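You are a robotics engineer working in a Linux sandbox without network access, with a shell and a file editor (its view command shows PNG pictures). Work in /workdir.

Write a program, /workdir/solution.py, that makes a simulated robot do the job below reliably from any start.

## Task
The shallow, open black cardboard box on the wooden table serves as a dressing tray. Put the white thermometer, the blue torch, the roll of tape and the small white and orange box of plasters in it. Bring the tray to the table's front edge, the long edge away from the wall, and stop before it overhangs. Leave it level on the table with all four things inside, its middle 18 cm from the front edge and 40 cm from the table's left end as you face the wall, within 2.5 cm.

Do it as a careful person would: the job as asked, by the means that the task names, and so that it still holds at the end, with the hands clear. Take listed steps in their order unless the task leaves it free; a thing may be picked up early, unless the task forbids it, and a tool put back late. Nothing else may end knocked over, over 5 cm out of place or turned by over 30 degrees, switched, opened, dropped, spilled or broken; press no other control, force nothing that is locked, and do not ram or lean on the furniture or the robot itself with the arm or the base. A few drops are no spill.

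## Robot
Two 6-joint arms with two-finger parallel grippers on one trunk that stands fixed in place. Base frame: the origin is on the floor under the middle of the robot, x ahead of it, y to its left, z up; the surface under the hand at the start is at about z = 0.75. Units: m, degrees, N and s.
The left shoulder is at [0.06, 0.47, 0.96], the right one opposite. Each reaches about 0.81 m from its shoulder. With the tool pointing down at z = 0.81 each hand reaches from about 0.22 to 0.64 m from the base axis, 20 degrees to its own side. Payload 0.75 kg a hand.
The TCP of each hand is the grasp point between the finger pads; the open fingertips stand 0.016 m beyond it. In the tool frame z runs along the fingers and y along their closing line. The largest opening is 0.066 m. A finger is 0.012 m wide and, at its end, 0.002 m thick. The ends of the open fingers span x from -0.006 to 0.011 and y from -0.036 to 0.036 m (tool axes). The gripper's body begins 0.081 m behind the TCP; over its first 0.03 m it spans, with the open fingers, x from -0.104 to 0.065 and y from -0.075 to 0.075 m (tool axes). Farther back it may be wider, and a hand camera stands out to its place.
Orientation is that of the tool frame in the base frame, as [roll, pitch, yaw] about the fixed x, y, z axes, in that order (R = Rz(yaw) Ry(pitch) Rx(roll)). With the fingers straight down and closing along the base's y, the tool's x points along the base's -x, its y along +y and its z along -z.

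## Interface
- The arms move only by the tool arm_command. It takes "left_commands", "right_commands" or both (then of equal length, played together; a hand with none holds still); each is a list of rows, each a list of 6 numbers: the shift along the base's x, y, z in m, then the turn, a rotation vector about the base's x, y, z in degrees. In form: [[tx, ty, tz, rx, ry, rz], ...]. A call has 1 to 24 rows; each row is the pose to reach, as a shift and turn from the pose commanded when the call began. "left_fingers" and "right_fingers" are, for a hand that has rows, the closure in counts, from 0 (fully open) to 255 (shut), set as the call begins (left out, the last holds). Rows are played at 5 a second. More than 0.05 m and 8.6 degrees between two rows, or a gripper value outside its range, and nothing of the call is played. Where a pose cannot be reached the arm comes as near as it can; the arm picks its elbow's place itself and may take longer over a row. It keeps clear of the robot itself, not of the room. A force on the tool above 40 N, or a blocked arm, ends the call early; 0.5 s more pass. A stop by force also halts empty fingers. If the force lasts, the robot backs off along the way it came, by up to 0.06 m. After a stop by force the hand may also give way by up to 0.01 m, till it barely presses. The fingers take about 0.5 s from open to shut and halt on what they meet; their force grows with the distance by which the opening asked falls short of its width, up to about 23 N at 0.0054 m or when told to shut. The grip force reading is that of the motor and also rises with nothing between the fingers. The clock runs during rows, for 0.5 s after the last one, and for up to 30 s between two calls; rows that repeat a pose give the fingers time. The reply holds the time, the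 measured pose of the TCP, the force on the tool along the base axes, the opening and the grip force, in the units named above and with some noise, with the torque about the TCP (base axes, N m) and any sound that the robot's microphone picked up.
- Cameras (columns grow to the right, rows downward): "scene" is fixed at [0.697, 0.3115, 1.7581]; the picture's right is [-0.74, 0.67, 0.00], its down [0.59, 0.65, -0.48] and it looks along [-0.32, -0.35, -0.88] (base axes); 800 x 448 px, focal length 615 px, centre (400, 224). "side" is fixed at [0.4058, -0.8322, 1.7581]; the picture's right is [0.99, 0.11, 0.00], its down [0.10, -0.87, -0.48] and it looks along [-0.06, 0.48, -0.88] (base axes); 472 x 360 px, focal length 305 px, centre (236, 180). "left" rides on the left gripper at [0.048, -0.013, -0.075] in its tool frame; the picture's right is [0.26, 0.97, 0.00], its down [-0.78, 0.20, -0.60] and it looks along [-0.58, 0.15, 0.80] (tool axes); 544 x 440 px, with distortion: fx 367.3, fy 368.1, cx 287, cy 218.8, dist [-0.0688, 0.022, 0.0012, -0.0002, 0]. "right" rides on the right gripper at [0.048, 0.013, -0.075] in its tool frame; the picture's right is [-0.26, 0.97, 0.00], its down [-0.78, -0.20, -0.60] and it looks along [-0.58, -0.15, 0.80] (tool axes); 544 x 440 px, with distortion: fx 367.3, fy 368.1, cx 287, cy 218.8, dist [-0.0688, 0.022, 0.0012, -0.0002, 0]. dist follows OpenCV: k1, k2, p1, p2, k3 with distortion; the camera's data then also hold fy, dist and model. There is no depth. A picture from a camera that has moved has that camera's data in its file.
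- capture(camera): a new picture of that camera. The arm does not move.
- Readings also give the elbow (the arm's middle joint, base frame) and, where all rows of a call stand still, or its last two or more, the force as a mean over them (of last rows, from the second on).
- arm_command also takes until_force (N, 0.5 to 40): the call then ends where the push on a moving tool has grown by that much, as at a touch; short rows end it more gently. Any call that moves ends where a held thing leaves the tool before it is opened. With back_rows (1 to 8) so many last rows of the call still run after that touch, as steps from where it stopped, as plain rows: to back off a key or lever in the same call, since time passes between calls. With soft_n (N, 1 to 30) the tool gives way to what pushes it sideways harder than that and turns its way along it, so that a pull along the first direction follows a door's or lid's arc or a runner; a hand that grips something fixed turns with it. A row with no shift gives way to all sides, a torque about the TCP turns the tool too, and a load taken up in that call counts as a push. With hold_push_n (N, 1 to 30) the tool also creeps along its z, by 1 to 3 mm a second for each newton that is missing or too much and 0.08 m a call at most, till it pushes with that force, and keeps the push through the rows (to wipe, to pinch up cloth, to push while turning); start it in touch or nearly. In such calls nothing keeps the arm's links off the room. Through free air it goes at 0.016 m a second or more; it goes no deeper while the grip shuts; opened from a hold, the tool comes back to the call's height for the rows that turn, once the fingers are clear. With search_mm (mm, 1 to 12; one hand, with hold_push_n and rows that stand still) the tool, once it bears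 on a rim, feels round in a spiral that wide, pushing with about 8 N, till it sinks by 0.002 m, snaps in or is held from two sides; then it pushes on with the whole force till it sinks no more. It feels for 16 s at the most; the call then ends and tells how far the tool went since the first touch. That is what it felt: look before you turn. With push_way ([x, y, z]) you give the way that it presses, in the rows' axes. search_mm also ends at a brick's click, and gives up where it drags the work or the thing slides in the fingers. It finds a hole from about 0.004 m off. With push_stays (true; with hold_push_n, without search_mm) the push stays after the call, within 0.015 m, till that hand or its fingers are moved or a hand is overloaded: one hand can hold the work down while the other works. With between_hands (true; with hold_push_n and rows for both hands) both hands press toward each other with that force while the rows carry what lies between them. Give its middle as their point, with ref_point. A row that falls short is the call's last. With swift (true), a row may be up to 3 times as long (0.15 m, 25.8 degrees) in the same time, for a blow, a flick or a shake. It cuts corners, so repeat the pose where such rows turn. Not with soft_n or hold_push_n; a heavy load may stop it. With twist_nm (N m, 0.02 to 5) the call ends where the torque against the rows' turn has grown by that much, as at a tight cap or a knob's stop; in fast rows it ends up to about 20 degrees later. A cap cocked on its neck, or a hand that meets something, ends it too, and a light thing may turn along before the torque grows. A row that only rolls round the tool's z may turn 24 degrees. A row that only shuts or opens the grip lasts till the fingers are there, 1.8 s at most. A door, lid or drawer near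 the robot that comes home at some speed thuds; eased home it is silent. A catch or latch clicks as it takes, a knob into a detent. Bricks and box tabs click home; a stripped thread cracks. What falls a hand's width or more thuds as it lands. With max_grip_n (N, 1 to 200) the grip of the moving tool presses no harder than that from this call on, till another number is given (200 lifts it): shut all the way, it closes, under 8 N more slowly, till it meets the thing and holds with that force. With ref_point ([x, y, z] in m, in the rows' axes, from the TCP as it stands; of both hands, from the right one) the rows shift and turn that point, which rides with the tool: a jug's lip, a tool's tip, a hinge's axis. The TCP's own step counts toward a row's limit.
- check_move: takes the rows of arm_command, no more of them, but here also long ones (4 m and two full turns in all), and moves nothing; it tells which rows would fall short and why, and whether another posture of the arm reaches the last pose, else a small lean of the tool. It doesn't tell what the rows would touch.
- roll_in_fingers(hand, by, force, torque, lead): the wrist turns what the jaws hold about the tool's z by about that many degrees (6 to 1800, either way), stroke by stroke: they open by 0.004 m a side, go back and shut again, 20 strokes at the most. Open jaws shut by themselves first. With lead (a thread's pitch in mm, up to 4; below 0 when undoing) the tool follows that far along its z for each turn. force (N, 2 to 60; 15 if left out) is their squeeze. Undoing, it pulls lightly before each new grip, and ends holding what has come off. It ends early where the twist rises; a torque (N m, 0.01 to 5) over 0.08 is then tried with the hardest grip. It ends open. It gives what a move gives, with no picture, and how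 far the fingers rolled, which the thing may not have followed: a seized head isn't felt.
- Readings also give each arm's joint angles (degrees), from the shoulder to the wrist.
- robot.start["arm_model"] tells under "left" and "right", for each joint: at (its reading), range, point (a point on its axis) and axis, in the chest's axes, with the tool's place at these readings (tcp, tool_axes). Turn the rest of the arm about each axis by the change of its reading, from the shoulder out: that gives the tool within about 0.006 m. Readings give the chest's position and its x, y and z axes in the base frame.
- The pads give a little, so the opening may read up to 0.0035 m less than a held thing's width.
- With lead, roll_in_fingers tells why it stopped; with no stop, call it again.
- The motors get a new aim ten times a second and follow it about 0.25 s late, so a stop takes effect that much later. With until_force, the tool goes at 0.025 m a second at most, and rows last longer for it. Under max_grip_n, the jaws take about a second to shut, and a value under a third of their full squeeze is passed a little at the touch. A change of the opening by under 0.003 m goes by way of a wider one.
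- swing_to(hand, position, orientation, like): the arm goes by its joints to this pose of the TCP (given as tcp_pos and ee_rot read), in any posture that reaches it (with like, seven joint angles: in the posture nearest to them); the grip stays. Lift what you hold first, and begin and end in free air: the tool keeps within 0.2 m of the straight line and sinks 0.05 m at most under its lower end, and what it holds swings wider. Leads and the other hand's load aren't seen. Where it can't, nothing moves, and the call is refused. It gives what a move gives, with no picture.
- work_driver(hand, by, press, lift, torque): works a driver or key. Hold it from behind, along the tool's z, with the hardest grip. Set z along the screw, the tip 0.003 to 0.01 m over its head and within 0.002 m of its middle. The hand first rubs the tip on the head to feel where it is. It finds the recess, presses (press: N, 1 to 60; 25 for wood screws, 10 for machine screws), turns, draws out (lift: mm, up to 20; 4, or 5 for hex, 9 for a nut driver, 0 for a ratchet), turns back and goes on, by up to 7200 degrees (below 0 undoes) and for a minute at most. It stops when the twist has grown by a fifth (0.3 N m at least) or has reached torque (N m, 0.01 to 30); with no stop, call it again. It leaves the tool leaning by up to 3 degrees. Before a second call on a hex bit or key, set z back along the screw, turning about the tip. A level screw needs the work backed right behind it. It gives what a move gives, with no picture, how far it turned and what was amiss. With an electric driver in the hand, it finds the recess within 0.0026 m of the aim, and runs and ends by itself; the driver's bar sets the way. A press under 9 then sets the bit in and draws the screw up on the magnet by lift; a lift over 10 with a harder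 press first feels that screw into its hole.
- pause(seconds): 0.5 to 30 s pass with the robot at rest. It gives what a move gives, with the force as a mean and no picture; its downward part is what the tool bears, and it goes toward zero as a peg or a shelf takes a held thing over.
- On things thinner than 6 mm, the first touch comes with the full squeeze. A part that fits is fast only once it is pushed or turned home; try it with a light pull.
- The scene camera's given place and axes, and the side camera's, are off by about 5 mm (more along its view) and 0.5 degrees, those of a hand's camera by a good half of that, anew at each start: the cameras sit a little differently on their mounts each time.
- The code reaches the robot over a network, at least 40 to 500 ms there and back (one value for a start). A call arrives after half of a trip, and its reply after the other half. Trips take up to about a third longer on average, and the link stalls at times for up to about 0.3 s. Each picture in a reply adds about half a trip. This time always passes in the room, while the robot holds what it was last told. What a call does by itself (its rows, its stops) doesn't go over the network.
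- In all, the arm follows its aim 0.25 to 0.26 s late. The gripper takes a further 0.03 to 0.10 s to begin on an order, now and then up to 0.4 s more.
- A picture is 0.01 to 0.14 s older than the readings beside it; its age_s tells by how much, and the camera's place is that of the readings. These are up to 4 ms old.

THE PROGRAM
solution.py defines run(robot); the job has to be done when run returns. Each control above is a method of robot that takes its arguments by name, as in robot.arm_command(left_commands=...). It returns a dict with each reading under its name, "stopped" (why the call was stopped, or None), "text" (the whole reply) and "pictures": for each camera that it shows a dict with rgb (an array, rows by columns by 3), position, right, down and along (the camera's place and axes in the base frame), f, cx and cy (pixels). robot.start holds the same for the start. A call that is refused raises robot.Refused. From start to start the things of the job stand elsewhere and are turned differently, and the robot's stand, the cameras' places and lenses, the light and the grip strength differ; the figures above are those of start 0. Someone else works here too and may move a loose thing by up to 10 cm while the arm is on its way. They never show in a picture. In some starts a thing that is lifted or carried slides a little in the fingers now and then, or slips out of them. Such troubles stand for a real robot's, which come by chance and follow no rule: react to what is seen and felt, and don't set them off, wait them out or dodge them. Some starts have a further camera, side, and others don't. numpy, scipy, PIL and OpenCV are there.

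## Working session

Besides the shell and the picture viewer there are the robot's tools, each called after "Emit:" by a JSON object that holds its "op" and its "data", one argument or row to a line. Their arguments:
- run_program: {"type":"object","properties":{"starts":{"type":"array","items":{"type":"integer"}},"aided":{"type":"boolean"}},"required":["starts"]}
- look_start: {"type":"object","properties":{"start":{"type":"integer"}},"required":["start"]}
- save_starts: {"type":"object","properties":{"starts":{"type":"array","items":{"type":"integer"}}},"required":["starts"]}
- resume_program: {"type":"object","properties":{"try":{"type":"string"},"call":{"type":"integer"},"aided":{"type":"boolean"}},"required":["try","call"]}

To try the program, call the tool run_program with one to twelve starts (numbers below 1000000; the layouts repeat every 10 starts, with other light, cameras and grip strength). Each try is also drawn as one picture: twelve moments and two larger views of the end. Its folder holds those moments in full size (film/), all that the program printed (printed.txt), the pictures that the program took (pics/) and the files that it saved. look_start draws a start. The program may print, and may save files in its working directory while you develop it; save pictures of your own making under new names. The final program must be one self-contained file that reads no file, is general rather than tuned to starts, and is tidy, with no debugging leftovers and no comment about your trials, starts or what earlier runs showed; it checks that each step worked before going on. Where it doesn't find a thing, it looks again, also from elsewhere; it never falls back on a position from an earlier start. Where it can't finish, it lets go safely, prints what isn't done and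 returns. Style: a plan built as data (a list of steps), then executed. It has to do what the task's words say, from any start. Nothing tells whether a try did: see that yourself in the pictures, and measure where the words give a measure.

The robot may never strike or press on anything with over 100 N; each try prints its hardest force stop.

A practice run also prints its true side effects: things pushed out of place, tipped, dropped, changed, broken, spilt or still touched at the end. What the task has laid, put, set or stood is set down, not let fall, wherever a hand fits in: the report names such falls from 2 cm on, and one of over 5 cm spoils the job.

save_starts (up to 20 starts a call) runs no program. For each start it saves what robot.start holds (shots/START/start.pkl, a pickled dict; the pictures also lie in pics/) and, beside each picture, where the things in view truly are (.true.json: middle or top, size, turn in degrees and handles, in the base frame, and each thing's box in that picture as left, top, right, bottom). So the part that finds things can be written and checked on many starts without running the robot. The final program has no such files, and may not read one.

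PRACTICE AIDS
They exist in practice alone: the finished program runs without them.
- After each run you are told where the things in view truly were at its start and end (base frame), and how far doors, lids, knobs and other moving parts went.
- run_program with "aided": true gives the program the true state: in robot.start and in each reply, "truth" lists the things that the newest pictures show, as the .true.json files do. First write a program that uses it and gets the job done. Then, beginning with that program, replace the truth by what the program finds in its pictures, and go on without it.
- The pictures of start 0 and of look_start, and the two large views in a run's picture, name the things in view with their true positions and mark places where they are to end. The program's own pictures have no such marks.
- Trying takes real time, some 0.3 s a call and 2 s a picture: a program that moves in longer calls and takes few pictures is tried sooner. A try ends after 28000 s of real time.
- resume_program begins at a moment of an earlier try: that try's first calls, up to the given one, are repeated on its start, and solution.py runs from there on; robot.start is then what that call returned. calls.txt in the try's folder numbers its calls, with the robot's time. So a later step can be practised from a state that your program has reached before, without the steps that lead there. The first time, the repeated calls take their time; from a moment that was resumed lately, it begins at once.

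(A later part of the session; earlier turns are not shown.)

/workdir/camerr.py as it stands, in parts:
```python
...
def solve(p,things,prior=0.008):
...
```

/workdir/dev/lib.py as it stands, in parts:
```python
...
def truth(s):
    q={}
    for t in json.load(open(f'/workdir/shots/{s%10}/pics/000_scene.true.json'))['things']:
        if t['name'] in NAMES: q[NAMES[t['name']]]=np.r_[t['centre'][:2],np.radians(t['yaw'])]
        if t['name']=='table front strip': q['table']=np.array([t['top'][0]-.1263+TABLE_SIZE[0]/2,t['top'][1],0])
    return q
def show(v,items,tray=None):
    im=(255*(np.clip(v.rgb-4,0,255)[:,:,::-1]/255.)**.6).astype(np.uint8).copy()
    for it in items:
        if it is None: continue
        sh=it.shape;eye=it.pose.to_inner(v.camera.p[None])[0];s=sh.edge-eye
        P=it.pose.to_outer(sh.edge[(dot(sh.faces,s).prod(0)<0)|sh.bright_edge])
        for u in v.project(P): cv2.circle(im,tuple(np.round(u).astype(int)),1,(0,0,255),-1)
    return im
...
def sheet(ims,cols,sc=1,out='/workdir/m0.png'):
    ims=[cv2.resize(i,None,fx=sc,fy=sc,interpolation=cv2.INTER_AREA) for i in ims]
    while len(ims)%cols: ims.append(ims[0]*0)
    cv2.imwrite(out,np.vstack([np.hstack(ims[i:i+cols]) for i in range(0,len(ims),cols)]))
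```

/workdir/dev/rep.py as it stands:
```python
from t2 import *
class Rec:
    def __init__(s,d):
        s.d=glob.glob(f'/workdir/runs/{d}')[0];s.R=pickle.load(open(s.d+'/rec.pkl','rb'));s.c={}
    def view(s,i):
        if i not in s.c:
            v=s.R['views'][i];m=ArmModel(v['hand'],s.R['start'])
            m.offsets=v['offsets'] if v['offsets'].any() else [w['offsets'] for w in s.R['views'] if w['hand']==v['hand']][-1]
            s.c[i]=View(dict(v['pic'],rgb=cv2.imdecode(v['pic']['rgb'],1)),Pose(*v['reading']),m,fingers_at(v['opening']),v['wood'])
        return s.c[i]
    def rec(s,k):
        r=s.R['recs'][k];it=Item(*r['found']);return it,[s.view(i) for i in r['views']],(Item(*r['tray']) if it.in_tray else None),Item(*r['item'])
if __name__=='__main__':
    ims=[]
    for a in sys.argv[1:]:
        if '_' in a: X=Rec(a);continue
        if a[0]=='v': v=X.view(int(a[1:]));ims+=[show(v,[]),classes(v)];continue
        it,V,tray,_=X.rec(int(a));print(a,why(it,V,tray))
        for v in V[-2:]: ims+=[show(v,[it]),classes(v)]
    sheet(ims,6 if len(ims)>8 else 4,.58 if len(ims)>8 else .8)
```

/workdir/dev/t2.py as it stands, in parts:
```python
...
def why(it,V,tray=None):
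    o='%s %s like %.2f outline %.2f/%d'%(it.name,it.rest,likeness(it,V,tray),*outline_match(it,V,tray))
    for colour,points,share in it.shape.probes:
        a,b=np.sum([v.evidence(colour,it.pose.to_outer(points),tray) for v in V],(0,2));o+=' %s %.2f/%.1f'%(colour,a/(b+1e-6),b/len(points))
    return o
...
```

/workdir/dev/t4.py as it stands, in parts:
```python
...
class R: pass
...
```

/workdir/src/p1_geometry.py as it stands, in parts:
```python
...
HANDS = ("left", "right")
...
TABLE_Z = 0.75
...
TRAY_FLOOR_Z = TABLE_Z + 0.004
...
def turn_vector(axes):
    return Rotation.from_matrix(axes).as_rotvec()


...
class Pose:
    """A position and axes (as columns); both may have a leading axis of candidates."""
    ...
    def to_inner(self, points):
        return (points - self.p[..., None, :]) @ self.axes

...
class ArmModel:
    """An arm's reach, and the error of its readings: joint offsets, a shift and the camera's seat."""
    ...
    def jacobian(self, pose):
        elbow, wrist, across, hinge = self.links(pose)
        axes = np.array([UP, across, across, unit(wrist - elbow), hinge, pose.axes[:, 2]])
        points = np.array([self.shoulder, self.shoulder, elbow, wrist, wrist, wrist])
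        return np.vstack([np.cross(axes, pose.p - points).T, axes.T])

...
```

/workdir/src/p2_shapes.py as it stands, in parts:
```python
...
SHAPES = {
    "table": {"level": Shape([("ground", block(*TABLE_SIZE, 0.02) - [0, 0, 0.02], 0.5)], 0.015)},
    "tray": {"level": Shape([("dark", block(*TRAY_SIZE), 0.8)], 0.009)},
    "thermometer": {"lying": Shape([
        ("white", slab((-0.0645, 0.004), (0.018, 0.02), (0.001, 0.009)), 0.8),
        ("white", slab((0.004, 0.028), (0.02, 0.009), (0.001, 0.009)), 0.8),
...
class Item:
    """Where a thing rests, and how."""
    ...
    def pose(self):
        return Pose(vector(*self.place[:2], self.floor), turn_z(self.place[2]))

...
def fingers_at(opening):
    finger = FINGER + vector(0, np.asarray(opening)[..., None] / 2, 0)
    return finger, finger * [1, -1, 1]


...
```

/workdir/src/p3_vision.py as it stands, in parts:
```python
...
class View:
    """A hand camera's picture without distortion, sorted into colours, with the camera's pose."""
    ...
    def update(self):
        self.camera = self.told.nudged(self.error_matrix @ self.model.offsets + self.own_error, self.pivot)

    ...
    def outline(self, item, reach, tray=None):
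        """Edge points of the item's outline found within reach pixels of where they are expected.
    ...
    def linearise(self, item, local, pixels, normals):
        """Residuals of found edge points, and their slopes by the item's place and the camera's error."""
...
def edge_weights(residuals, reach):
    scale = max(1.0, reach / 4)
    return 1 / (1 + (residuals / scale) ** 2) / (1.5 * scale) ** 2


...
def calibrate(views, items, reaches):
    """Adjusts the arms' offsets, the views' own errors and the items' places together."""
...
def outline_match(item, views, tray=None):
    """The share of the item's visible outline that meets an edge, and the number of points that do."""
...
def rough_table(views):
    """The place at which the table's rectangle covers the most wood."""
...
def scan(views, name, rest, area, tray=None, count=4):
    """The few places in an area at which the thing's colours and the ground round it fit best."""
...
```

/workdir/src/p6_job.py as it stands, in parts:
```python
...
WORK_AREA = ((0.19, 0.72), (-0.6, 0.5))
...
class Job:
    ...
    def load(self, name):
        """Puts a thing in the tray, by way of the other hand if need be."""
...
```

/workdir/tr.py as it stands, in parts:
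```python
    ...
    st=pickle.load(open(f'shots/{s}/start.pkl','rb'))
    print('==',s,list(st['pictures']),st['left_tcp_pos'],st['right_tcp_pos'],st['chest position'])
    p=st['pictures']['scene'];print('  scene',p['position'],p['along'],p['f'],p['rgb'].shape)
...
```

View /workdir/m0.png

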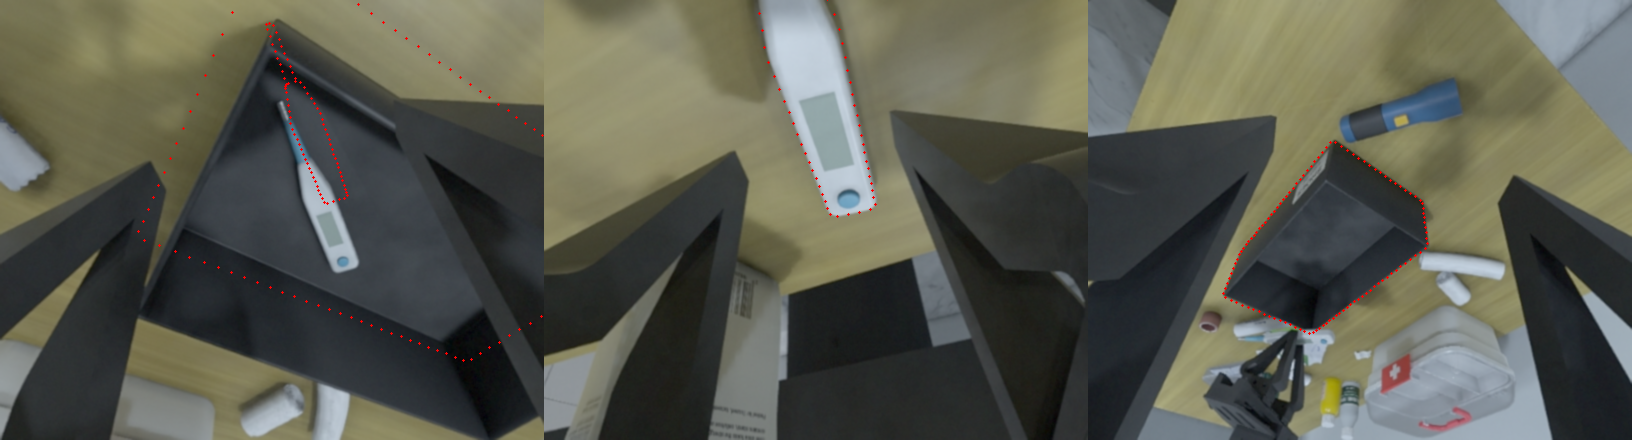

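```bash
cd /workdir/dev; cat > q.py <<'E'
from rep import *
from scipy.optimize import least_squares
X=Rec('009_start4')
it,V,tray,exp=X.rec(4)
v=V[0]
v.SPREAD=np.r_[[0.05]*3,[0.3]*3]
class Fixed(Item): pass
best=None
rng=np.random.default_rng(0)
import copy
for k in range(25):
    v.own_error=np.r_[rng.normal(0,.02,3),rng.normal(0,.08,3)];v.update()
    for reach in (60,40,30,20,12,8,5,3):
        found=[(i,v.outline(i,reach,t)[:3]) for i,t in ((tray,None),(exp,tray))]
        for _ in range(3):
            N=np.diag(v.SPREAD**-2.);p=N@v.own_error
            for i,e in found:
                r,_,J=v.linearise(i,*e);w=J.T*edge_weights(r,reach);N=N+w@J;p=p+w@r
            v.own_error-=np.linalg.solve(N,p);v.update()
    m=outline_match(tray,[v])[1]+outline_match(exp,[v],tray)[1]
    if best is None or m>best[0]: best=(m,v.own_error.copy())
v.own_error=best[1];v.update();print(best[0],best[1][:3]*1e3,np.degrees(best[1][3:]),v.camera.p*1e3,v.told.p*1e3)
ev=X.R['events']
for k,r in ev:
    if 72<r['t']<85: print(r['t'],np.array(r['right_tcp_pos'])*1e3,r['right_ee_rot'],r['right_joint angles'],len(k.get('right_commands',[])),np.array(k.get('right_commands',[[0]])[-1])*[1e3,1e3,1e3,1,1,1])
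sheet([show(v,[tray,exp])],1)
E
python3 q.py; cat ../runs/009_start4/pics/029_right.json | head -40
```

```text
103.0 [ -8.   -7.3 -12.6] [-6.4  9.  -1.1] [ 444.5 -122.1  986. ] [ 442.  -119.2  987.7]
72.6 [533.9 -43.1 774.9] [-178.5, 12.6, -128.4] [41.8, 66.7, 0.0, 33.7, 0.7, 66.9, -9.9] 3 [0. 0. 0. 0. 0. 0.]
75.8 [528.4 -49.  861.9] [-178.9, 9.6, -128.7] [41.8, 65.5, 0.0, 18.9, 0.5, 85.9, -9.4] 13 [ -3.   -3.5 120.4  -0.   -0.   -0.8]
77.3 [534.9 -43.8 922.8] [-178.0, 15.2, -129.5] [41.8, 62.5, 0.0, 14.0, 0.3, 88.3, -8.4] 4 [ 2.5  2.4 33.4  2.1 -2.2 -0.5]
78.8 [533.5 -44.8 900.9] [-178.3, 13.3, -129.6] [41.8, 64.5, 0.0, 14.0, 0.3, 88.2, -8.4] 3 [0. 0. 0. 0. 0. 0.]
80.0 [488.7 -95.8 908.7] [-177.2, -0.4, -136.0] [42.1, 50.8, 0.0, 38.2, -2.8, 91.3, -2.0] 3 [-50.2 -53.5  -3.3 -11.8  10.1  -6.8]
84.5 [ 387.6 -295.6 1087.4] [179.7, 3.9, -116.6] [26.6, 0.5, 0.0, 84.4, 2.5, 92.3, -36.7] 10 [-105.2 -202.5  166.9    4.7   -0.6   19.9]
{"position": [0.4147, -0.1493, 0.8525], "right": [-0.4235, -0.8998, 0.1051], "down": [-0.5713, 0.3553, 0.7398], "along": [-0.703, 0.2533, -0.6646], "f": 367.3, "cx": 287.0, "cy": 218.8, "fy": 368.1, "dist": [-0.0688, 0.022, 0.0012, -0.0002, 0], "model": "radial", "age_s": 0.04}
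```

View /workdir/m0.png

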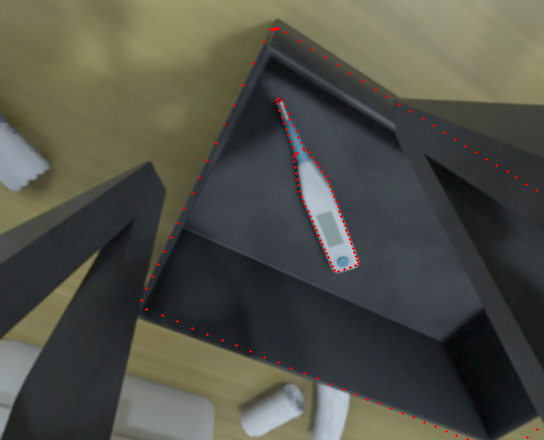

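```bash
cd /workdir/dev; cat > q.py <<'E'
from rep import *
for d in ['009_start4']:
  X=Rec(d)
  for i,v in enumerate(X.R['views']):
    p=v['pic'];r=Pose(*v['reading'])
    ax=np.stack([p['right'],p['down'],p['along']],1)
    loc=r.axes.T@ax
    if i<2: X.__dict__[v['hand']]=loc
    print(i,v['hand'],np.degrees(turn_vector(loc@X.__dict__[v['hand']].T)))
E
python3 q.py | sed -n 10,22p; cat ../runs/009_start4/pics/068_right.json; ls ../runs/009_start4/pics | wc -l
```

```text
9 right [ 0.1 -0.1 -0.2]
10 right [ 0.1 -0.1 -0.1]
11 left [-0.   0.   0.1]
12 right [ 0.1 -0.  -0.1]
13 left [ 0.  -0.   0.1]
14 right [ 0.  -0.1 -0.1]
15 left [0.  0.  0.1]
16 right [ 0.1 -0.1 -0.1]
17 left [0.1 0.  0.1]
18 right [ 0.  -0.1 -0. ]
19 left [-0.  -0.   0.1]
20 right [ 0.  -0.1  0. ]
21 left [-0. -0.  0.]
{"position": [0.442, -0.1192, 0.9877], "right": [-0.4856, 0.8729, -0.0489], "down": [0.6839, 0.4141, 0.6007], "along": [0.5446, 0.2582, -0.7979], "f": 367.3, "cx": 287.0, "cy": 218.8, "fy": 368.1, "dist": [-0.0688, 0.022, 0.0012, -0.0002, 0], "model": "radial", "age_s": 0.032}84
```

```bash
cd /workdir/dev; cat > q.py <<'E'
from rep import *
X=Rec('009_start4')
it,V,tray,exp=X.rec(4)
exp=Item(exp.name,exp.rest,np.array([.523,-.059,np.radians(-129)]),exp.floor)
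v=V[0]
J=v.model.jacobian(Pose(*X.R['views'][14]['reading']))
rng=np.random.default_rng(0)
res=[]
for k in range(40):
    q=rng.normal(0,.08,6);v.own_error=J@q;v.update()
    for reach in (60,40,30,20,12,8,5,3):
        found=[(i,v.outline(i,reach,t)[:3]) for i,t in ((tray,None),(exp,tray))]
        for _ in range(3):
            N=np.eye(6)/.2**2;p=N@q
            for i,e in found:
                r,_,A=v.linearise(i,*e);A=A@J;w=A.T*edge_weights(r,reach);N=N+w@A;p=p+w@r
            q-=np.linalg.solve(N,p);v.own_error=J@q;v.update()
    res.append((outline_match(tray,[v])[1]+outline_match(exp,[v],tray)[1],np.degrees(q),v.own_error*[1e3,1e3,1e3,57,57,57]))
for r in sorted(res,key=lambda r:-r[0])[:5]: print(r)
E
python3 q.py; cat > q2.py <<'E'
from rep import *
for s in range(1,10):
  X=Rec(f'009_start{s}');out=[]
  for i,w in enumerate(X.R['views']):
    rs=[r for r in X.R['recs'] if max(r['views'])>=i]
    if not rs: continue
    v=X.view(i);tray=Item(*rs[0]['tray']);e=v.outline(tray,3);n=e[3]
    if n<25: continue
    m=outline_match(tray,[v])[0]
    if m<.55: out.append('%d:%.2f/%d'%(i,m,n))
  print(s,len(X.R['views']),out)
E
python3 q2.py
```

```text
(np.float64(113.0), array([ 0.2,  2.7, -0.8,  0.2,  5.3,  1.8]), array([-15.3, -10.2, -23.1,  -4.6,   5.4,  -1.8]))
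(np.float64(112.0), array([ 0.2,  2.7, -0.6,  0.1,  5.1,  1.8]), array([-15.3, -10.2, -23.2,  -4.6,   5.3,  -1.8]))
(np.float64(112.0), array([ 0.2,  2.7, -0.8,  0.2,  5.3,  1.8]), array([-15.3, -10.2, -23.1,  -4.6,   5.4,  -1.8]))
(np.float64(112.0), array([ 0.2,  2.7, -0.7,  0.2,  5.2,  1.8]), array([-15.3, -10.2, -23.1,  -4.6,   5.4,  -1.8]))
(np.float64(111.0), array([ 0.2,  2.8, -0.9,  0.2,  5.4,  1.8]), array([-15.1, -10.2, -23.1,  -4.6,   5.4,  -1.8]))
1 48 []
2 62 ['50:0.17/28', '52:0.54/34', '58:0.40/66']
3 48 ['28:0.40/32', '39:0.43/64', '41:0.52/63', '44:0.31/59', '46:0.41/59']
4 38 ['19:0.03/30', '34:0.54/75']
5 39 ['14:0.02/29', '22:0.21/48']
6 56 ['46:0.52/39']
7 49 ['19:0.54/51', '37:0.42/26', '39:0.32/66', '40:0.13/59', '42:0.31/61', '47:0.00/48']
8 55 ['21:0.39/45', '43:0.46/52', '51:0.51/37']
9 40 ['10:0.42/36', '14:0.43/36', '20:0.49/30', '24:0.52/55', '25:0.48/45', '36:0.21/63']
```

```bash
cd /workdir/dev; cat > pv.py <<'E'
from rep import *
def items_of(w,s):
    out=[]
    T=w['T'];tray=None
    if 'tray' in T:
        tray=Item('tray','level',np.r_[T['tray'][0][:2],np.radians(T['tray'][1])]);out.append((tray,None))
    for n,(c,y,t,tl) in T.items():
        if n=='tray' or n==w['held'] or abs(t-w['t'])>.01 or tl>6: continue
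        rest=list(SHAPES[n])[0];h=SHAPES[n][rest].high[2]/2
        inside=tray is not None and (np.abs(tray.pose.to_inner(c[None])[0,:2])<[.13,.075]).all()
        if abs(c[2]-h-(.754 if inside else .75))>.004: continue
        out.append((Item(n,rest,np.r_[c[:2],np.radians(y)],TRAY_FLOOR_Z if inside else TABLE_Z),tray if inside else None))
    out.append((Item('table','level',truth(s)['table']),None))
    return out
def perview(v,its,J,starts=4):
    rng=np.random.default_rng(0);res=[]
    P=np.r_[[.05]*6,[.006]*3]**-2;J=np.c_[J,np.eye(6)[:,:3]]
    for k in range(starts):
        q=np.r_[rng.normal(0,.03,6),0,0,0]*(k>0);v.own_error=J@q;v.update()
        for reach in ((12,8,5,3) if k==0 else (40,25,15,8,5,3)):
            found=[(i,v.outline(i,reach,t)[:3]) for i,t in its]
            for _ in range(2):
                N=np.diag(P);p=N@q
                for i,e in found:
                    r,_,A=v.linearise(i,*e);A=A@J;w=A.T*edge_weights(r,reach);N=N+w@A;p=p+w@r
                q-=np.linalg.solve(N,p);v.own_error=J@q;v.update()
        res.append((sum(outline_match(i,[v],t)[1] for i,t in its),q.copy(),v.own_error.copy()))
    return max(res,key=lambda r:r[0])
if __name__=='__main__':
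  for d in sys.argv[1:]:
    X=Rec(d);s=int(d.split('start')[1]);out=[]
    ev=X.R['events']
    for i,w in enumerate(X.R['views']):
        v=X.view(i);its=items_of(w,s);r=Pose(*w['reading'])
        n,q,e=perview(v,its,v.model.jacobian(r))
        # error seen at the point on the table in mid view
        c=v.camera;aim=c.p+c.axes[:,2]*(c.p[2]-.77)/-c.axes[2,2]
        shift=e[:3]+np.cross(e[3:],aim-r.p)
        last=[k for k,x in ev if x['t']<=w['t']+.01 and w['hand']+'_commands' in k][-1][w['hand']+'_commands']
        tl=[x['t'] for k,x in ev if x['t']<=w['t']+.01 and w['hand']+'_commands' in k][-1]
        out.append(dict(i=i,hand=w['hand'],n=n,q=q,e=e,shift=shift,rows=len(last),last=np.array(last[-1]),age=w['t']-tl))
        X.c.clear()
    pickle.dump(out,open(f'/tmp/pv_{d}.pkl','wb'))
E
time (python3 pv.py 009_start{1,2,3,4} & python3 pv.py 009_start{5,6,7,8,9}; wait)
cat > q.py <<'E'
import pickle,numpy as np,sys
np.set_printoptions(precision=1,suppress=True,linewidth=170)
for s in range(1,10):
    o=pickle.load(open(f'/tmp/pv_009_start{s}.pkl','rb'));o=[x for x in o if x['n']>45]
    m=np.median([x['shift'] for x in o],0);rot=np.array([np.degrees(np.linalg.norm(x['e'][3:])) for x in o]);dev=np.array([np.linalg.norm(x['shift']-m)*1e3 for x in o])
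    print(s,len(o),'gauge',m*1e3,'rot',np.percentile(rot,[50,90]),'dev',np.percentile(dev,[50,90]))
    for x,r,d in zip(o,rot,dev):
        if r>2 or d>9: print('    ',x['i'],x['hand'][0],int(x['n']),np.degrees(x['q'][:6]),(x['shift']-m)*1e3,'rows',x['rows'],(x['last']*[1e3,1e3,1e3,1,1,1]).round(),'age %.1f'%x['age'])
E
python3 q.py
```

```text
1 47 gauge [-0.7 -1.3 -0.7] rot [1.2 1.5] dev [3.1 7.6]
     1 r 108 [-0.1 -1.2 -0.9  0.8  1.3  0.6] [-5.   6.6 11.7] rows 11 [  2. -96.  75.   0.  -1. -75.] age 0.0
     19 r 100 [ 1.3 -0.5 -0.3 -0.1  1.9  2.4] [-8.2  1.5  5.2] rows 8 [-124.  -35. -183.   -6.    2.  -23.] age 0.0
     29 l 67 [ 1.1 -0.6 -0.  -2.3  1.1  2. ] [-2.1  1.8  3.1] rows 17 [-307. -245.  -12.    6.    4.  120.] age 0.0
2 60 gauge [-1.6  0.3 -2.4] rot [0.4 0.9] dev [2.4 3.5]
3 46 gauge [ 2.4 -6.5 -1. ] rot [0.7 1.2] dev [3.4 6.7]
     12 r 49 [ 0.1  0.3 -0.5  0.7  0.9  0. ] [-2.7  8.9  1.3] rows 1 [ 5.  1.  4.  0. -0.  0.] age 0.0
     26 l 61 [ 0.2  1.5 -1.2  1.1 -1.3  1.2] [10.3 -1.2 -6.6] rows 1 [-0. -1. -4.  1.  0.  0.] age 0.0
4 35 gauge [-3.1  3.8 -0.7] rot [0.5 0.7] dev [3.1 5.5]
     14 r 107 [-0.2  1.3  2.4  2.1  2.1  1. ] [-28.1 -19.1 -31. ] rows 3 [-50. -53.  -3. -12.  10.  -7.] age 0.0
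     20 r 50 [ 1.7 -0.9  0.3 -0.9  0.2  0.7] [0.1 4.6 8.3] rows 3 [ 15.   4. -21.   1.  -2. -15.] age 0.0
5 39 gauge [-1.2 -0.8 -2.5] rot [0.5 1.1] dev [2.1 4.7]
6 54 gauge [ 0.6  0.9 -0.6] rot [0.4 1.3] dev [2.  3.9]
     9 r 90 [ 0.6  1.2 -0.3  0.2 -0.3  0.5] [-1.8  6.3 -6.2] rows 8 [113. 111. -31.  -6.  -3.  45.] age 0.0
     25 l 94 [ 1.3 -0.5  0.1 -2.1  0.   2.2] [ 0.5 -2.4  1.3] rows 14 [-262. -172.  -14.   -6.    8.   90.] age 0.0
     34 l 70 [ 1.4 -0.2 -0.6 -2.6  1.5  2.9] [-0.5 -1.3  3.5] rows 13 [-185. -128.  -62.    3.   -1.  -90.] age 0.0
     38 l 70 [ 1.4 -0.3 -0.4 -2.4  1.   2.7] [-1.2 -1.3  3.7] rows 6 [-39.  40.  -3.  13.  17. -16.] age 0.0
7 48 gauge [-0.4 -5.4 -0.7] rot [0.5 0.9] dev [2.8 5.8]
     12 r 66 [ 1.1 -0.8  1.5 -0.8 -1.4  1.6] [-9.   6.5 -0.7] rows 7 [  -1.   -3. -104.   -0.    1.    1.] age 0.0
8 53 gauge [ 0.9 -6.5 -1.2] rot [0.8 1.2] dev [5.3 8.7]
     13 r 87 [ 0.8 -1.   0.4 -0.4 -0.2  1.2] [-3.9  9.2  4.1] rows 4 [  2.  81.  -2. -18.   1.   5.] age 0.0
     17 l 160 [-0.5  0.7 -0.9 -0.2  0.4 -0.1] [-9.3 -0.5 -2.4] rows 18 [ -87. -503. -174.  -20.    1.  -10.] age 0.0
     24 r 151 [-0.1 -0.3 -0.5  0.   0.8  0.4] [-3.6  5.8  6.6] rows 20 [ -69. -189.   72.    6.   12. -135.] age 0.0
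     33 r 95 [ 0.6 -0.3 -0.9  0.2  1.   0.2] [ 0.5 12.3  7.6] rows 14 [-30. -23. -46.   5.  -3. -99.] age 0.0
     35 r 56 [ 0.2  0.3 -0.5  0.4  1.2 -0.4] [-1.2 10.3  1. ] rows 1 [ 5.  2.  2. -0. -0.  0.] age 0.0
9 39 gauge [ 1.6  1.1 -1.5] rot [0.5 1.4] dev [2.1 4.5]
     10 r 107 [ 0.  -0.1 -0.8  0.1  2.  -0.2] [-5.6 -2.9  7.2] rows 12 [-247. -102. -132.   10.    2.  -78.] age 0.0
     13 l 170 [ 2.7  0.1  1.8 -2.3 -2.1  3.2] [ 1.  -2.3 -4.7] rows 12 [-80.  45.  49. -19.   4.  69.] age 33.4
     28 r 53 [-0.3 -1.5 -0.1 -0.1  0.9  0. ] [ 1.2 -1.8 16.7] rows 2 [ -1.   2. -17.  -0.   0.  -0.] age 0.0
real	0m44.576s
user	1m22.550s
sys	0m0.418s
```

```bash
cd /workdir/dev; cat > q.py <<'E'
from rep import *
bins=[0,20,25,30,35,40,45,50,55,60,70,80,100,140]
print('elbow',bins)
for s in range(1,10):
  X=Rec(f'009_start{s}')
  for h in HANDS:
    D=np.array([(r[h+'_joint angles'][3],np.linalg.norm(r[h+'_wrist_force'])) for k,r in X.R['events']])
    print(s,h[0],' '.join('%3.0f'%D[(D[:,0]>=a)&(D[:,0]<b),1].max(initial=0) for a,b in zip(bins,bins[1:])))
  for k,r in X.R['events']:
    if r['stopped']:
        h='left' if 'left hand' in r['stopped'] else 'right';print('    stop',h,r[h+'_joint angles'],r[h+'_wrist_force'],r['stopped'][130:300])
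E
python3 q.py; cat t4.py; python3 -c "
from lib import *
for s in range(10): print(s,{k[:5]:tuple((v*[1e3,1e3,57.3]).round().astype(int).tolist()) for k,v in truth(s).items()})"
```

```text
elbow [0, 20, 25, 30, 35, 40, 45, 50, 55, 60, 70, 80, 100, 140]
1 l   0   0  35  36  31  34  30  28  12  25  25  23  16
1 r   0  18  33  36  27  28  13  21  19  20   0  14  30
2 l   0   0  29  33  37  31  31   0  22  21  19  19  16
2 r   0   0  38  35  32  29  30  22  28  26  23  22  16
    stop left [37.3, 29.0, 0.0, 111.0, 17.5, 38.2, -78.5] [-3.6, 1.7, -0.7]  pose is now the measured one
3 l  21  31  38  40  39  34  32  29  27  23  21  17  17
3 r   0   0   0  33  37  32  31  31  26  26  24  21  17
    stop left [40.2, 61.7, 0.0, 29.6, 5.6, 80.3, 154.2] [18.2, -15.9, 1.6]  pose is now the measured one
4 l   0   0   0   0  37  30   0  29   0  24  20  19  15
4 r  17  16  33  36  30  34  25  12  30  28  25  22  15
    stop right [39.5, 56.3, 0.0, 32.8, -2.5, 84.5, -109.4] [3.9, 3.5, 1.7] d pose is now the measured one
5 l   0   0   0   0   0  23  31  27  25  24  18  17  14
5 r   0   0  38  31  36  36  25   0   0   0  19  20  26
6 l   0  30  33  37  39  36  31  32  29  28  25  22  16
6 r   0   0   0   0   0  31  33  30  10  23  23  18  28
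7 l  13  31  33  38  38  30  32  32  26  22  23  20  15
7 r   0   0  31  33  33  22  30  29  23  26  24  22  18
8 l   6  28  34  37  35   0  29  29  29  22  22  17  17
8 r   0   0   0  33  31  31   0   0   0   0  19  18  20
    stop left [57.4, 59.2, 0.0, 36.1, 20.5, 66.6, -39.1] [10.1, -15.9, 3.1]  pose is now the measured one
    stop left [62.8, 56.4, 0.0, 29.7, 7.9, 83.3, 99.9] [11.1, -21.8, 2.8] d pose is now the measured one
    stop left [66.6, 53.7, 0.0, 31.0, 3.5, 89.3, 54.9] [-10.5, 24.7, -7.0]  pose is now the measured one
    stop left [65.7, 52.6, 0.0, 34.5, 3.6, 87.5, 39.4] [-15.3, 32.4, -5.8]  pose is now the measured one
9 l   0   0   0  38  21  31  17  28   0  21  20  18  15
9 r  13  28  34  37  37  32  30  10  22  24  23  22  22
from lib import *
class R: pass
def fake(s):
    r=R();r.start=pickle.load(open(f'../shots/{s}/start.pkl','rb'));J=Job(r);T=truth(s)
    I={n:Item(n,list(SHAPES[n])[0],T[n].copy()) for n in T};J.table=I.pop('table');J.tray=I.pop('tray');J.items=I
    return J
def desc(J,it,t,z):
    c=t.choice;fall=(t.landing.to_outer(np.array([[0,0,it.shape.high[2]/2]]))[0,2]-it.shape.high[2]/2-z.pose.p[2])*1e3
    pts=(t.landing@t.hold).to_outer(gripper_at(t.hand,t.openings[1]));w=z.solids[0]
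    g=(it.pose@t.hold).to_outer(gripper_at(t.hand,t.openings[0]))
    return '%-5s %s c%.1f al%3.0f pit%3.0f gap%2.0f/%2.0f pick%3.0f| at(%3.0f,%4.0f) yaw%4.0f tilt%2.0f fall%2.0f wall%2.0f/%2.0f'%(it.name[:5],t.hand[0],t.cost,c[0]*1e3,c[3]*57,c[4]*1e3,c[5]*1e3,1e3*min(s.distance(g).min() for s in J.table_solids(it.name)),*(1e3*(t.landing.p[:2]-J.tray.place[:2])),np.degrees(landed(it,t.landing,0).place[2]),57*np.hypot(*c[9:11]),fall,1e3*w.distance(pts).min(),1e3*w.distance(t.landing.to_outer(it.shape.corners)).min())
def trial(J,order):
    todo=list(order);k=0
    while todo and k<10:
        n=todo.pop(0);k+=1
        try:
            t,z=J.choose_transfer(J.items[n]);Z=z(n,t.hand)
            print('  ',desc(J,J.items[n],t,Z),'RELAY' if z==J.relay_zone else '')
            J.items[n]=landed(J.items[n],t.landing,Z.pose.p[2])
            if z==J.relay_zone: todo.insert(0,n)
        except Trouble as e: print('  ',e);todo.append(n)
    c,h,p,w=min((plan_pull(m,J.tray,J.goal-J.tray.pose.p,[solid_of(i) for i in J.items.values()],J.rng) for m in J.arms.models.values()),key=lambda p:p[0])
    print('   pull %s c%.1f'%(h,c),(p.p-J.tray.pose.p)*1e3,w*1e3,(J.goal-J.tray.pose.p)*1e3,np.degrees(heading_and_lean(p)[1]))
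if __name__=='__main__':
  for s in map(int,sys.argv[1:]):
    t0=time.time();J=fake(s);print(s);trial(J,THINGS);print('   t %.0f'%(time.time()-t0))
0 {'therm': (371, -186, 177), 'torch': (283, 115, -118), 'tape': (387, -95, -109), 'plast': (291, -17, 36), 'tray': (523, -1, -90), 'table': (598, -200, 0)}
1 {'therm': (300, -264, -127), 'torch': (404, 301, 135), 'tape': (258, -93, -3), 'plast': (342, 70, 46), 'tray': (474, 73, -90), 'table': (498, -150, 0)}
2 {'therm': (325, -171, 47), 'torch': (337, 243, -111), 'tape': (453, -98, -149), 'plast': (282, -61, -92), 'tray': (568, -42, -90), 'table': (598, -250, 0)}
3 {'therm': (363, -321, 71), 'torch': (365, 244, -86), 'tape': (399, -89, 48), 'plast': (268, 45, -29), 'tray': (518, -9, -90), 'table': (548, -250, 0)}
4 {'therm': (365, -126, -11), 'torch': (478, 215, 59), 'tape': (484, -325, 111), 'plast': (289, -33, -163), 'tray': (520, 6, -90), 'table': (598, -250, 0)}
5 {'therm': (279, -281, 131), 'torch': (320, 71, 17), 'tape': (388, -193, 130), 'plast': (406, -116, -94), 'tray': (489, 65, -90), 'table': (548, -250, 0)}
6 {'therm': (275, -286, -74), 'torch': (398, 334, -49), 'tape': (342, -53, -62), 'plast': (390, 101, -37), 'tray': (532, 69, -90), 'table': (548, -150, 0)}
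7 {'therm': (344, -143, 177), 'torch': (296, 142, -17), 'tape': (442, -259, 144), 'plast': (313, 26, 34), 'tray': (516, 90, -90), 'table': (548, -250, 0)}
8 {'therm': (287, -335, 85), 'torch': (273, 341, 128), 'tape': (375, -293, -126), 'plast': (350, -124, 87), 'tray': (485, 90, -90), 'table': (498, -200, 0)}
9 {'therm': (227, -346, -114), 'torch': (300, 240, 38), 'tape': (430, -351, -177), 'plast': (211, -23, 88), 'tray': (501, -13, -90), 'table': (548, -300, 0)}
```

```bash
cd /workdir; grep -B22 -A8 STOPPED runs/009_start2/log.txt | cut -c1-150; head -16 runs/009_start2/log.txt | tail -6 | cut -c1-120; grep -B8 -A3 STOPPED runs/009_start4/log.txt | cut -c1-150
```

```text
 130.0 #86      search 1 torch/lyin(354,186,-106) 0.86
 130.0 #86    rec9 [28] torch/lyin(339,243,-111) -> torch/lyin(354,186,-106) 0.86 true(352,186,767,-106,t3)
 130.0 #86    plan left relay_zone c0.1 al-14 h5 pit11 gap13/8 torch/lyin(371,-53,-124) tilt1 lift0
 130.0 #86 > aim torch
            mv l [369. 242. 907.] err [-2.6  5.4  6.2] 1.0 F [-10.   7.  -1.] w66.0 [ 36.  10.   0. 107.  -0.  63. -64.]
 137.7 #89    rec10 [30, 31] tray/leve(571,-42,90) -> tray/leve(571,-43,90) 0.90 true(568,-42,792,-90,t0)
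 137.7 #89    rec11 [30] torch/lyin(354,186,-106) -> torch/lyin(353,186,-106) 0.81 true(352,186,767,-106,t3)
 140.1 #90    fingers l 57 -> 57.0 N 0.1
            mv l [358. 201. 895.] err [-1.   1.7  0.1] 0.8 F [-8.  8.  2.] w57.0 [ 37.  14.   0. 106.  12.  58. -71.]
            mv l [358. 201. 821.] err [ 2.  -4.5  3.8] 0.8 F [ 2. -3.  5.] w57.0 [ 37.  22.   0. 110.  16.  46. -76.]
            mv l [358. 201. 821.] err [ 0.3 -0.2 -0.4] 0.5 F [ 2. -2.  5.] w57.0 [ 37.  22.   0. 110.  16.  45. -77.]
 143.7 #94    rec12 [32] torch/lyin(353,186,-106) -> torch/lyin(352,183,-106) 0.75 true(352,186,767,-106,t3)
 143.7 #94 > take torch
            mv l [357. 199. 816.] err [-0.1  2.1 -0. ] 0.7 F [-0.  2.  5.] w57.0 [ 37.  23.   0. 110.  15.  44. -75.]
            mv l [357. 199. 806.] err [-1.1  0.7 -1.1] 0.4 F [-2.  3.  5.] w57.0 [ 37.  25.   0. 110.  16.  43. -77.]
            mv l [357. 199. 797.] err [ 1.3 -0.1  0.4] 0.2 F [-0.  1.  6.] w57.0 [ 37.  26.   0. 110.  16.  42. -77.]
            mv l [357. 199. 790.] err [ 0.8 -2.1  0.8] 0.5 F [ 2. -2.  6.] w57.0 [ 37.  27.   0. 111.  17.  40. -78.]
            mv l [357. 199. 784.] err [-0.5 -0.3 -0.2] 0.2 F [ 2. -2.  6.] w57.0 [ 37.  28.   0. 111.  17.  40. -78.]
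            mv l [357. 199. 779.] err [-0.7  0.6 -0.3] 0.3 F [ 0. -0.  5.] w57.0 [ 37.  28.   0. 111.  17.  39. -78.]
            mv l [357. 199. 775.] err [-0.2  1.2 -1.4] 0.3 F [ 1. -1.  6.] w57.0 [ 37.  29.   0. 111.  18.  39. -79.]
            mv l [357. 199. 771.] err [1.1 0.7 2.4] 0.3 F [-2.  3. 10.] w57.3 [ 37.  29.   0. 111.  18.  38. -79.]
 152.0 #102    lower left 2.4 err [1.1 0.7 2.4] 0.3 F [-2.  3. 10.]
 152.0 #103 STOPPED stopped in row 1 (left hand): the force on the tool passed its limit at 40 N (the readings are from after the stop); the commanded
 153.0 #103 TROUBLE put the torch in the tray a move was stopped (stopped in row 1 (left hand): the force on the tool passed its limit at 40 N (the re
 153.0 #103 > let_go
            mv l [357. 199. 900.] err [ -2.2   1.  -11.1] 1.6 F [ 0.  1. -9.] w32.4 [ 37.  15.   0. 106.  13.  58. -71.]
            mv l [357. 199. 900.] err [ 0.8 -0.6  0.1] 0.3 F [-1. -1. -9.] w32.4 [ 37.  14.   0. 105.  13.  59. -72.]
 156.4 #105    plan right tray_zone c0.8 al0 h11 pit17 gap10/7 tape/lyin(603,-98,-18) tilt6 lift3
 156.4 #105 > aim tape
            mv l [ 400.  300. 1080.] err [ 6.1 -5.6 -0.2] 1.6 F [ 1. -1. -7.] w32.4 [ 26.   2.   0.  85.   3.  88. -34.]
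            mv r [398. -98. 900.] err [-3.4 -3.8  1.9] 1.4 F [-12. -15.  -2.] w66.0 [48. 33.  0. 72. -0. 76. 48.]
            mv r [ 440. -290. 1030.] err [-0.4 -2.3 -0.5] 0.6 F [-13.  -8.  -6.] w65.9 [  30.   10.    0.   84.  -10.   
  15.8 #15 TROUBLE survey the table the table and the tray do not show clearly
  15.8 #15 > let_go
  15.8 #15 > survey
            mv l [ 340.  160. 1060.] err [ 1.7 -2.1 -8.8] 3.0 F [ 5. -5. -3.] w66.0 [ 49.  14.   0.  74.  -2.  95. 124.]
            mv r [ 340. -200. 1060.] err [ 0.5  1.1 -0.9] 3.3 F [ 3.  2. -7.] w65.9 [ 45.   7.   0.  81.  -3.  94. 120.]
            mv r [496. -48. 782.] err [-0.1 -0.4 -0.6] 0.3 F [7. 8. 5.] w34.5 [  44.   65.    0.   35.   -2.   75. -135.]
            mv r [496. -48. 780.] err [-0.6 -1.3 -2.2] 0.3 F [-24. -24.   3.] w34.5 [  44.   66.    0.   34.   -2.   75. -135.]
 199.7 #140    lower left -2.2 err [-0.6 -1.3 -2.2] 0.3 F [-24. -24.   3.]
 201.2 #141    fingers r 53 -> 53.5 N 0.0
            mv r [491. -54. 900.] err [ -0.1   0.6 -22.3] 1.7 F [12. 12. -4.] w53.5 [  45.   66.    0.   16.   -2.   96. -135.]
            mv r [491. -54. 900.] err [ 2.   1.8 23.8] 1.9 F [-6. -5.  1.] w53.5 [  45.   62.    0.   13.   -2.   98. -135.]
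 205.7 #143 > check_landing tape right
 207.1 #144    fingers r 66 -> 66.1 N 0.1
 207.1 #145 STOPPED stopped in row 5 (right hand): the force on the tool passed its limit at 40 N (the readings are from after the stop); the commande
 209.3 #145 TROUBLE put the tape in the tray a move was stopped (stopped in row 5 (right hand): the force on the tool passed its limit at 40 N (the re
 209.3 #145 > let_go
            mv r [531. -94. 900.] err [-1.   0.2 -7.1] 0.5 F [-15. -13.  -6.] w66.1 [  40.   57.    0.   30.   -2.   87. -109.]
```

```bash
cd /workdir/dev; cat > q.py <<'E'
from rep import *
for s in range(1,10):
  X=Rec(f'009_start{s}');ev=X.R['events']
  for (k0,a),(k,b) in zip(ev,ev[1:]):
    for h in HANDS:
      if k.get(h+'_fingers')==255:
        print(s,h[0],'w %.0f->%.0f'%(a[h+'_gripper_width']*1e3,b[h+'_gripper_width']*1e3),'z %.0f'%(a[h+'_tcp_pos'][2]*1e3),'d',(np.array(b[h+'_tcp_pos'])-a[h+'_tcp_pos'])*1e3,'Fz %.0f->%.0f'%(a[h+'_wrist_force'][2],b[h+'_wrist_force'][2]),'STOP' if b['stopped'] else '')
E
python3 q.py | sort -t'>' -k2,2n | column -c 200 | expand | sed 's/  */ /g'
```

```text
bash: column: command not found
```

```bash
cd /workdir/dev; python3 q.py | sort -t'>' -k2,2n | sed 's/  */ /g' | paste - - 
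```

```text
1 l w 28->2 z 823 d [-0.2 0.2 -0.2] Fz 5->5 	2 r w 28->2 z 823 d [-0.7 0.1 -0.5] Fz 3->2 
3 r w 28->2 z 822 d [-0.9 -1.2 -3.6] Fz 5->4 	4 r w 28->2 z 821 d [-0.4 -0.5 -2.5] Fz 5->7 
5 l w 28->2 z 819 d [-0.4 0.3 -1.4] Fz 5->6 	6 l w 28->2 z 819 d [-0.3 -0.2 -0.4] Fz 2->5 
7 r w 28->2 z 819 d [ 0. 0. -0.4] Fz 5->3 	9 r w 28->2 z 818 d [ 0.1 -0.2 -0.4] Fz 5->4 
1 r w 39->18 z 767 d [-3.5 2.9 -0.2] Fz 20->18 	2 r w 40->18 z 768 d [-1.4 0.6 0. ] Fz 9->5 
3 r w 45->18 z 766 d [ 0. -0.2 0.1] Fz 7->5 	4 r w 42->18 z 766 d [ 0.7 1.1 -0.2] Fz 11->12 
5 r w 39->18 z 767 d [1.2 1. 0. ] Fz 13->8 	6 l w 50->18 z 766 d [ 3.8 3.9 -0.2] Fz 16->20 
6 r w 50->18 z 766 d [-0.7 -0.2 0. ] Fz 14->12 	7 l w 45->18 z 767 d [-0.7 -0.2 -0.3] Fz 3->3 
7 r w 49->18 z 764 d [ 0. -0.7 0.1] Fz 14->14 	8 r w 38->18 z 767 d [-0.3 0.5 0.1] Fz 8->8 
9 r w 40->18 z 766 d [-0.4 -0.9 0.1] Fz 13->14 	6 l w 52->22 z 839 d [-0.6 -0.1 -1.2] Fz 4->2 
7 l w 54->22 z 843 d [ 0.4 -1.4 -0.7] Fz 1->1 	1 r w 52->23 z 842 d [ 0.3 -0.2 -0.3] Fz 4->4 
2 l w 54->23 z 833 d [ 0.8 -2.2 0.6] Fz 4->5 	4 r w 51->23 z 848 d [-0.1 -0.1 -1.3] Fz 6->6 
9 r w 36->23 z 845 d [-0.1 0.3 0. ] Fz -0->1 	3 l w 52->24 z 840 d [-0.3 0.7 -0.8] Fz 6->7 
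5 r w 51->24 z 841 d [ 0.4 0.1 -0.4] Fz 6->8 	8 l w 52->24 z 861 d [-0.2 0.5 -4.2] Fz -1->3 STOP
1 l w 55->27 z 770 d [ 0.4 0.1 -1. ] Fz 5->4 	2 l w 60->27 z 766 d [ 0.2 -0.1 0. ] Fz 11->11 
5 l w 61->27 z 764 d [ 0.2 1.7 -0.1] Fz 9->10 	8 l w 60->27 z 770 d [ 1.3 -1.4 -0.4] Fz 8->6 
9 l w 59->27 z 766 d [ 0.2 -0.2 -0.2] Fz 9->12 	2 r w 60->28 z 770 d [ 0. 0.1 -0.2] Fz 6->6 
3 l w 55->28 z 776 d [ 0.1 -0.3 -0.3] Fz 4->3 	3 l w 60->28 z 772 d [-0.7 0.1 -1.1] Fz 5->8 
3 r w 54->28 z 773 d [-0.8 -0.3 -0.3] Fz 5->6 	4 l w 54->28 z 772 d [ 0.2 -0.3 -0.1] Fz 5->5 
6 l w 56->28 z 769 d [ 0.1 -0.1 -0.3] Fz 4->6 	7 l w 55->28 z 774 d [-0.2 0. -0.2] Fz 4->6 
2 l w 57->32 z 768 d [-1.2 -0.2 -0.1] Fz 10->-1 STOP	3 l w 60->33 z 773 d [-0.3 0.2 -0.4] Fz 2->3 
6 l w 60->33 z 773 d [ 0.4 1.7 -2.1] Fz 4->3 	1 l w 66->34 z 771 d [ 0.3 -1. -0.4] Fz 3->3 
2 r w 55->34 z 774 d [ 0.4 -0.5 -0.3] Fz 3->5 	4 r w 59->34 z 770 d [ 0.7 -0.2 -0.1] Fz 5->6 
5 r w 66->34 z 769 d [-0.2 1.4 -0.1] Fz 10->8 	6 l w 58->34 z 772 d [-0.1 -0.2 -0.1] Fz 4->4 
6 l w 58->34 z 773 d [ 0.4 0.9 -1.4] Fz 3->5 	6 l w 60->34 z 776 d [-0.4 -0.2 -1. ] Fz 5->4 
7 l w 61->34 z 777 d [-0.1 0.4 -0.5] Fz 4->2 	7 r w 66->34 z 767 d [-0.2 0.5 -0.2] Fz 3->3 
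8 r w 66->34 z 766 d [ 1.2 0.6 -1. ] Fz 6->5 	9 r w 66->34 z 768 d [-0.2 0.2 -0.8] Fz 5->4 
```

```bash
cd /workdir/dev; cat t1.py; cat > sv.py <<'E'
from rep import *
def fresh(X,idx):
    M={h:ArmModel(h,X.R['start']) for h in HANDS};V=[]
    for i in idx:
        v=X.R['views'][i];V.append(View(dict(v['pic'],rgb=cv2.imdecode(v['pic']['rgb'],1)),Pose(*v['reading']),M[v['hand']],fingers_at(v['opening']),v['wood']))
    return V,M
if __name__=='__main__':
    X=Rec(sys.argv[1]);V,M=fresh(X,range(10));T=truth(int(sys.argv[1].split('start')[1]))
    table, tray = rough_table(V), scan(V, "tray", "level", WORK_AREA, count=1)[0]
    print((table.place-T['table'])*[1e3,1e3,57],(tray.place-T['tray'])*[1e3,1e3,57])
    calibrate(V, [table, tray], (40, 30, 20, 12, 8, 5, 3))
    print((table.place-T['table'])*[1e3,1e3,57],(tray.place-T['tray'])*[1e3,1e3,57])
    print(why(table,V));print(why(tray,V));print([round(outline_match(table,[v])[0],2) for v in V],[round(outline_match(tray,[v])[0],2) for v in V])
    for m in M.values(): print(np.degrees(m.offsets[:6]),m.offsets[6:12]*1e3)
    sheet([show(v,[table,tray]) for v in V],5,.68)
E
python3 sv.py 009_start2
```

```text
from lib import *
def load(s,keep=range(6)):
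    l=pickle.load(open(glob.glob(f'../runs/*_start{s}/log.pkl')[0],'rb'))
    M={h:ArmModel(h,l[0][2]) for h in HANDS}
    return [View(r['pictures'][c],read_pose(last,c),M[c],fingers_at(last[c+'_gripper_width'])) for i,(c,last,r) in enumerate(l) if i//2 in keep],M
if __name__=='__main__':
  for s in map(int,sys.argv[1:]):
    t0=time.time();V,M=load(s);T=truth(s)
    table=rough_table(V)
    tray=scan(V,'tray','level',((.25,.7),(-.4,.35)),count=1)[0]
    err=lambda it:np.r_[(it.place-T[it.name])[:2]*1e3,np.degrees(wrap(it.place[2]-T[it.name][2],it.shape.period))]
    print(s,'init',err(table),err(tray),end=' ')
    calibrate(V,[table,tray],(40,30,20,12,8,5,3))
    print('cal',err(table),err(tray),'match %.2f %.2f'%(outline_match(table,V)[0],likeness(tray,V)),'t %.1f'%(time.time()-t0))
    I=[]
    for n in('thermometer','torch','tape','plasters'):
        c=[fit(g,V) for rest in SHAPES[n] for g in scan(V,n,rest,((.17,.65),(-.55,.48)))]
        m=np.array([likeness(i,V) for i in c]);ok=np.array([np.abs(err(i)[:2]).max()<15 and abs(err(i)[2])<10 and i.rest==list(SHAPES[n])[0] for i in c])
        it=c[m.argmax()];I.append(it);j=(m*~ok).argmax();print('   ',n[:5],'%.2f@%d'%((m*ok).max(),(m*ok).argmax()),'vs %.2f'%m[j],c[j].rest,err(c[j]).round(),end='')
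    calibrate(V,[table,tray]+I,(5,3,3))
    print('\n   ',*[err(i) for i in [table,tray]+I],'t %.1f'%(time.time()-t0))
  sheet([show(v,[table,tray]+I) for v in V[0::2]+V[1::2]]+[classes(v) for v in V[0::2]+V[1::2]],6,.58)
[-8.2 10.   0. ] [ -0.  -42.  223.8]
[ 1.1 -2.7 -0.3] [-16.2 -18.8 204. ]
table level like 0.13 outline 0.95/481 ground 0.78/2.5 ground 0.10/1.9
tray level like 0.20 outline 0.20/62 dark 0.94/3.9 ground 0.75/2.7
[np.float64(0.81), np.float64(0.92), np.float64(0.89), np.float64(0.86), np.float64(0.78), np.float64(0.77), np.float64(0.92), np.float64(0.88), np.float64(0.76), np.float64(0.66)] [np.float64(0.0), np.float64(0.0), np.float64(0.27), np.float64(0.11), np.float64(0.26), np.float64(0.25), np.float64(0.04), np.float64(0.11), np.float64(0.13), np.float64(0.18)]
[-0.4 -0.  -0.   0.1 -1.2  3.6] [-1.2 -2.9  2.1  0.2 -0.8 -0.8]
[-0.2 -0.   0.1 -0.9 -0.6 -0. ] [ 1.2  2.9 -1.4 -0.3  0.7  0.3]
```

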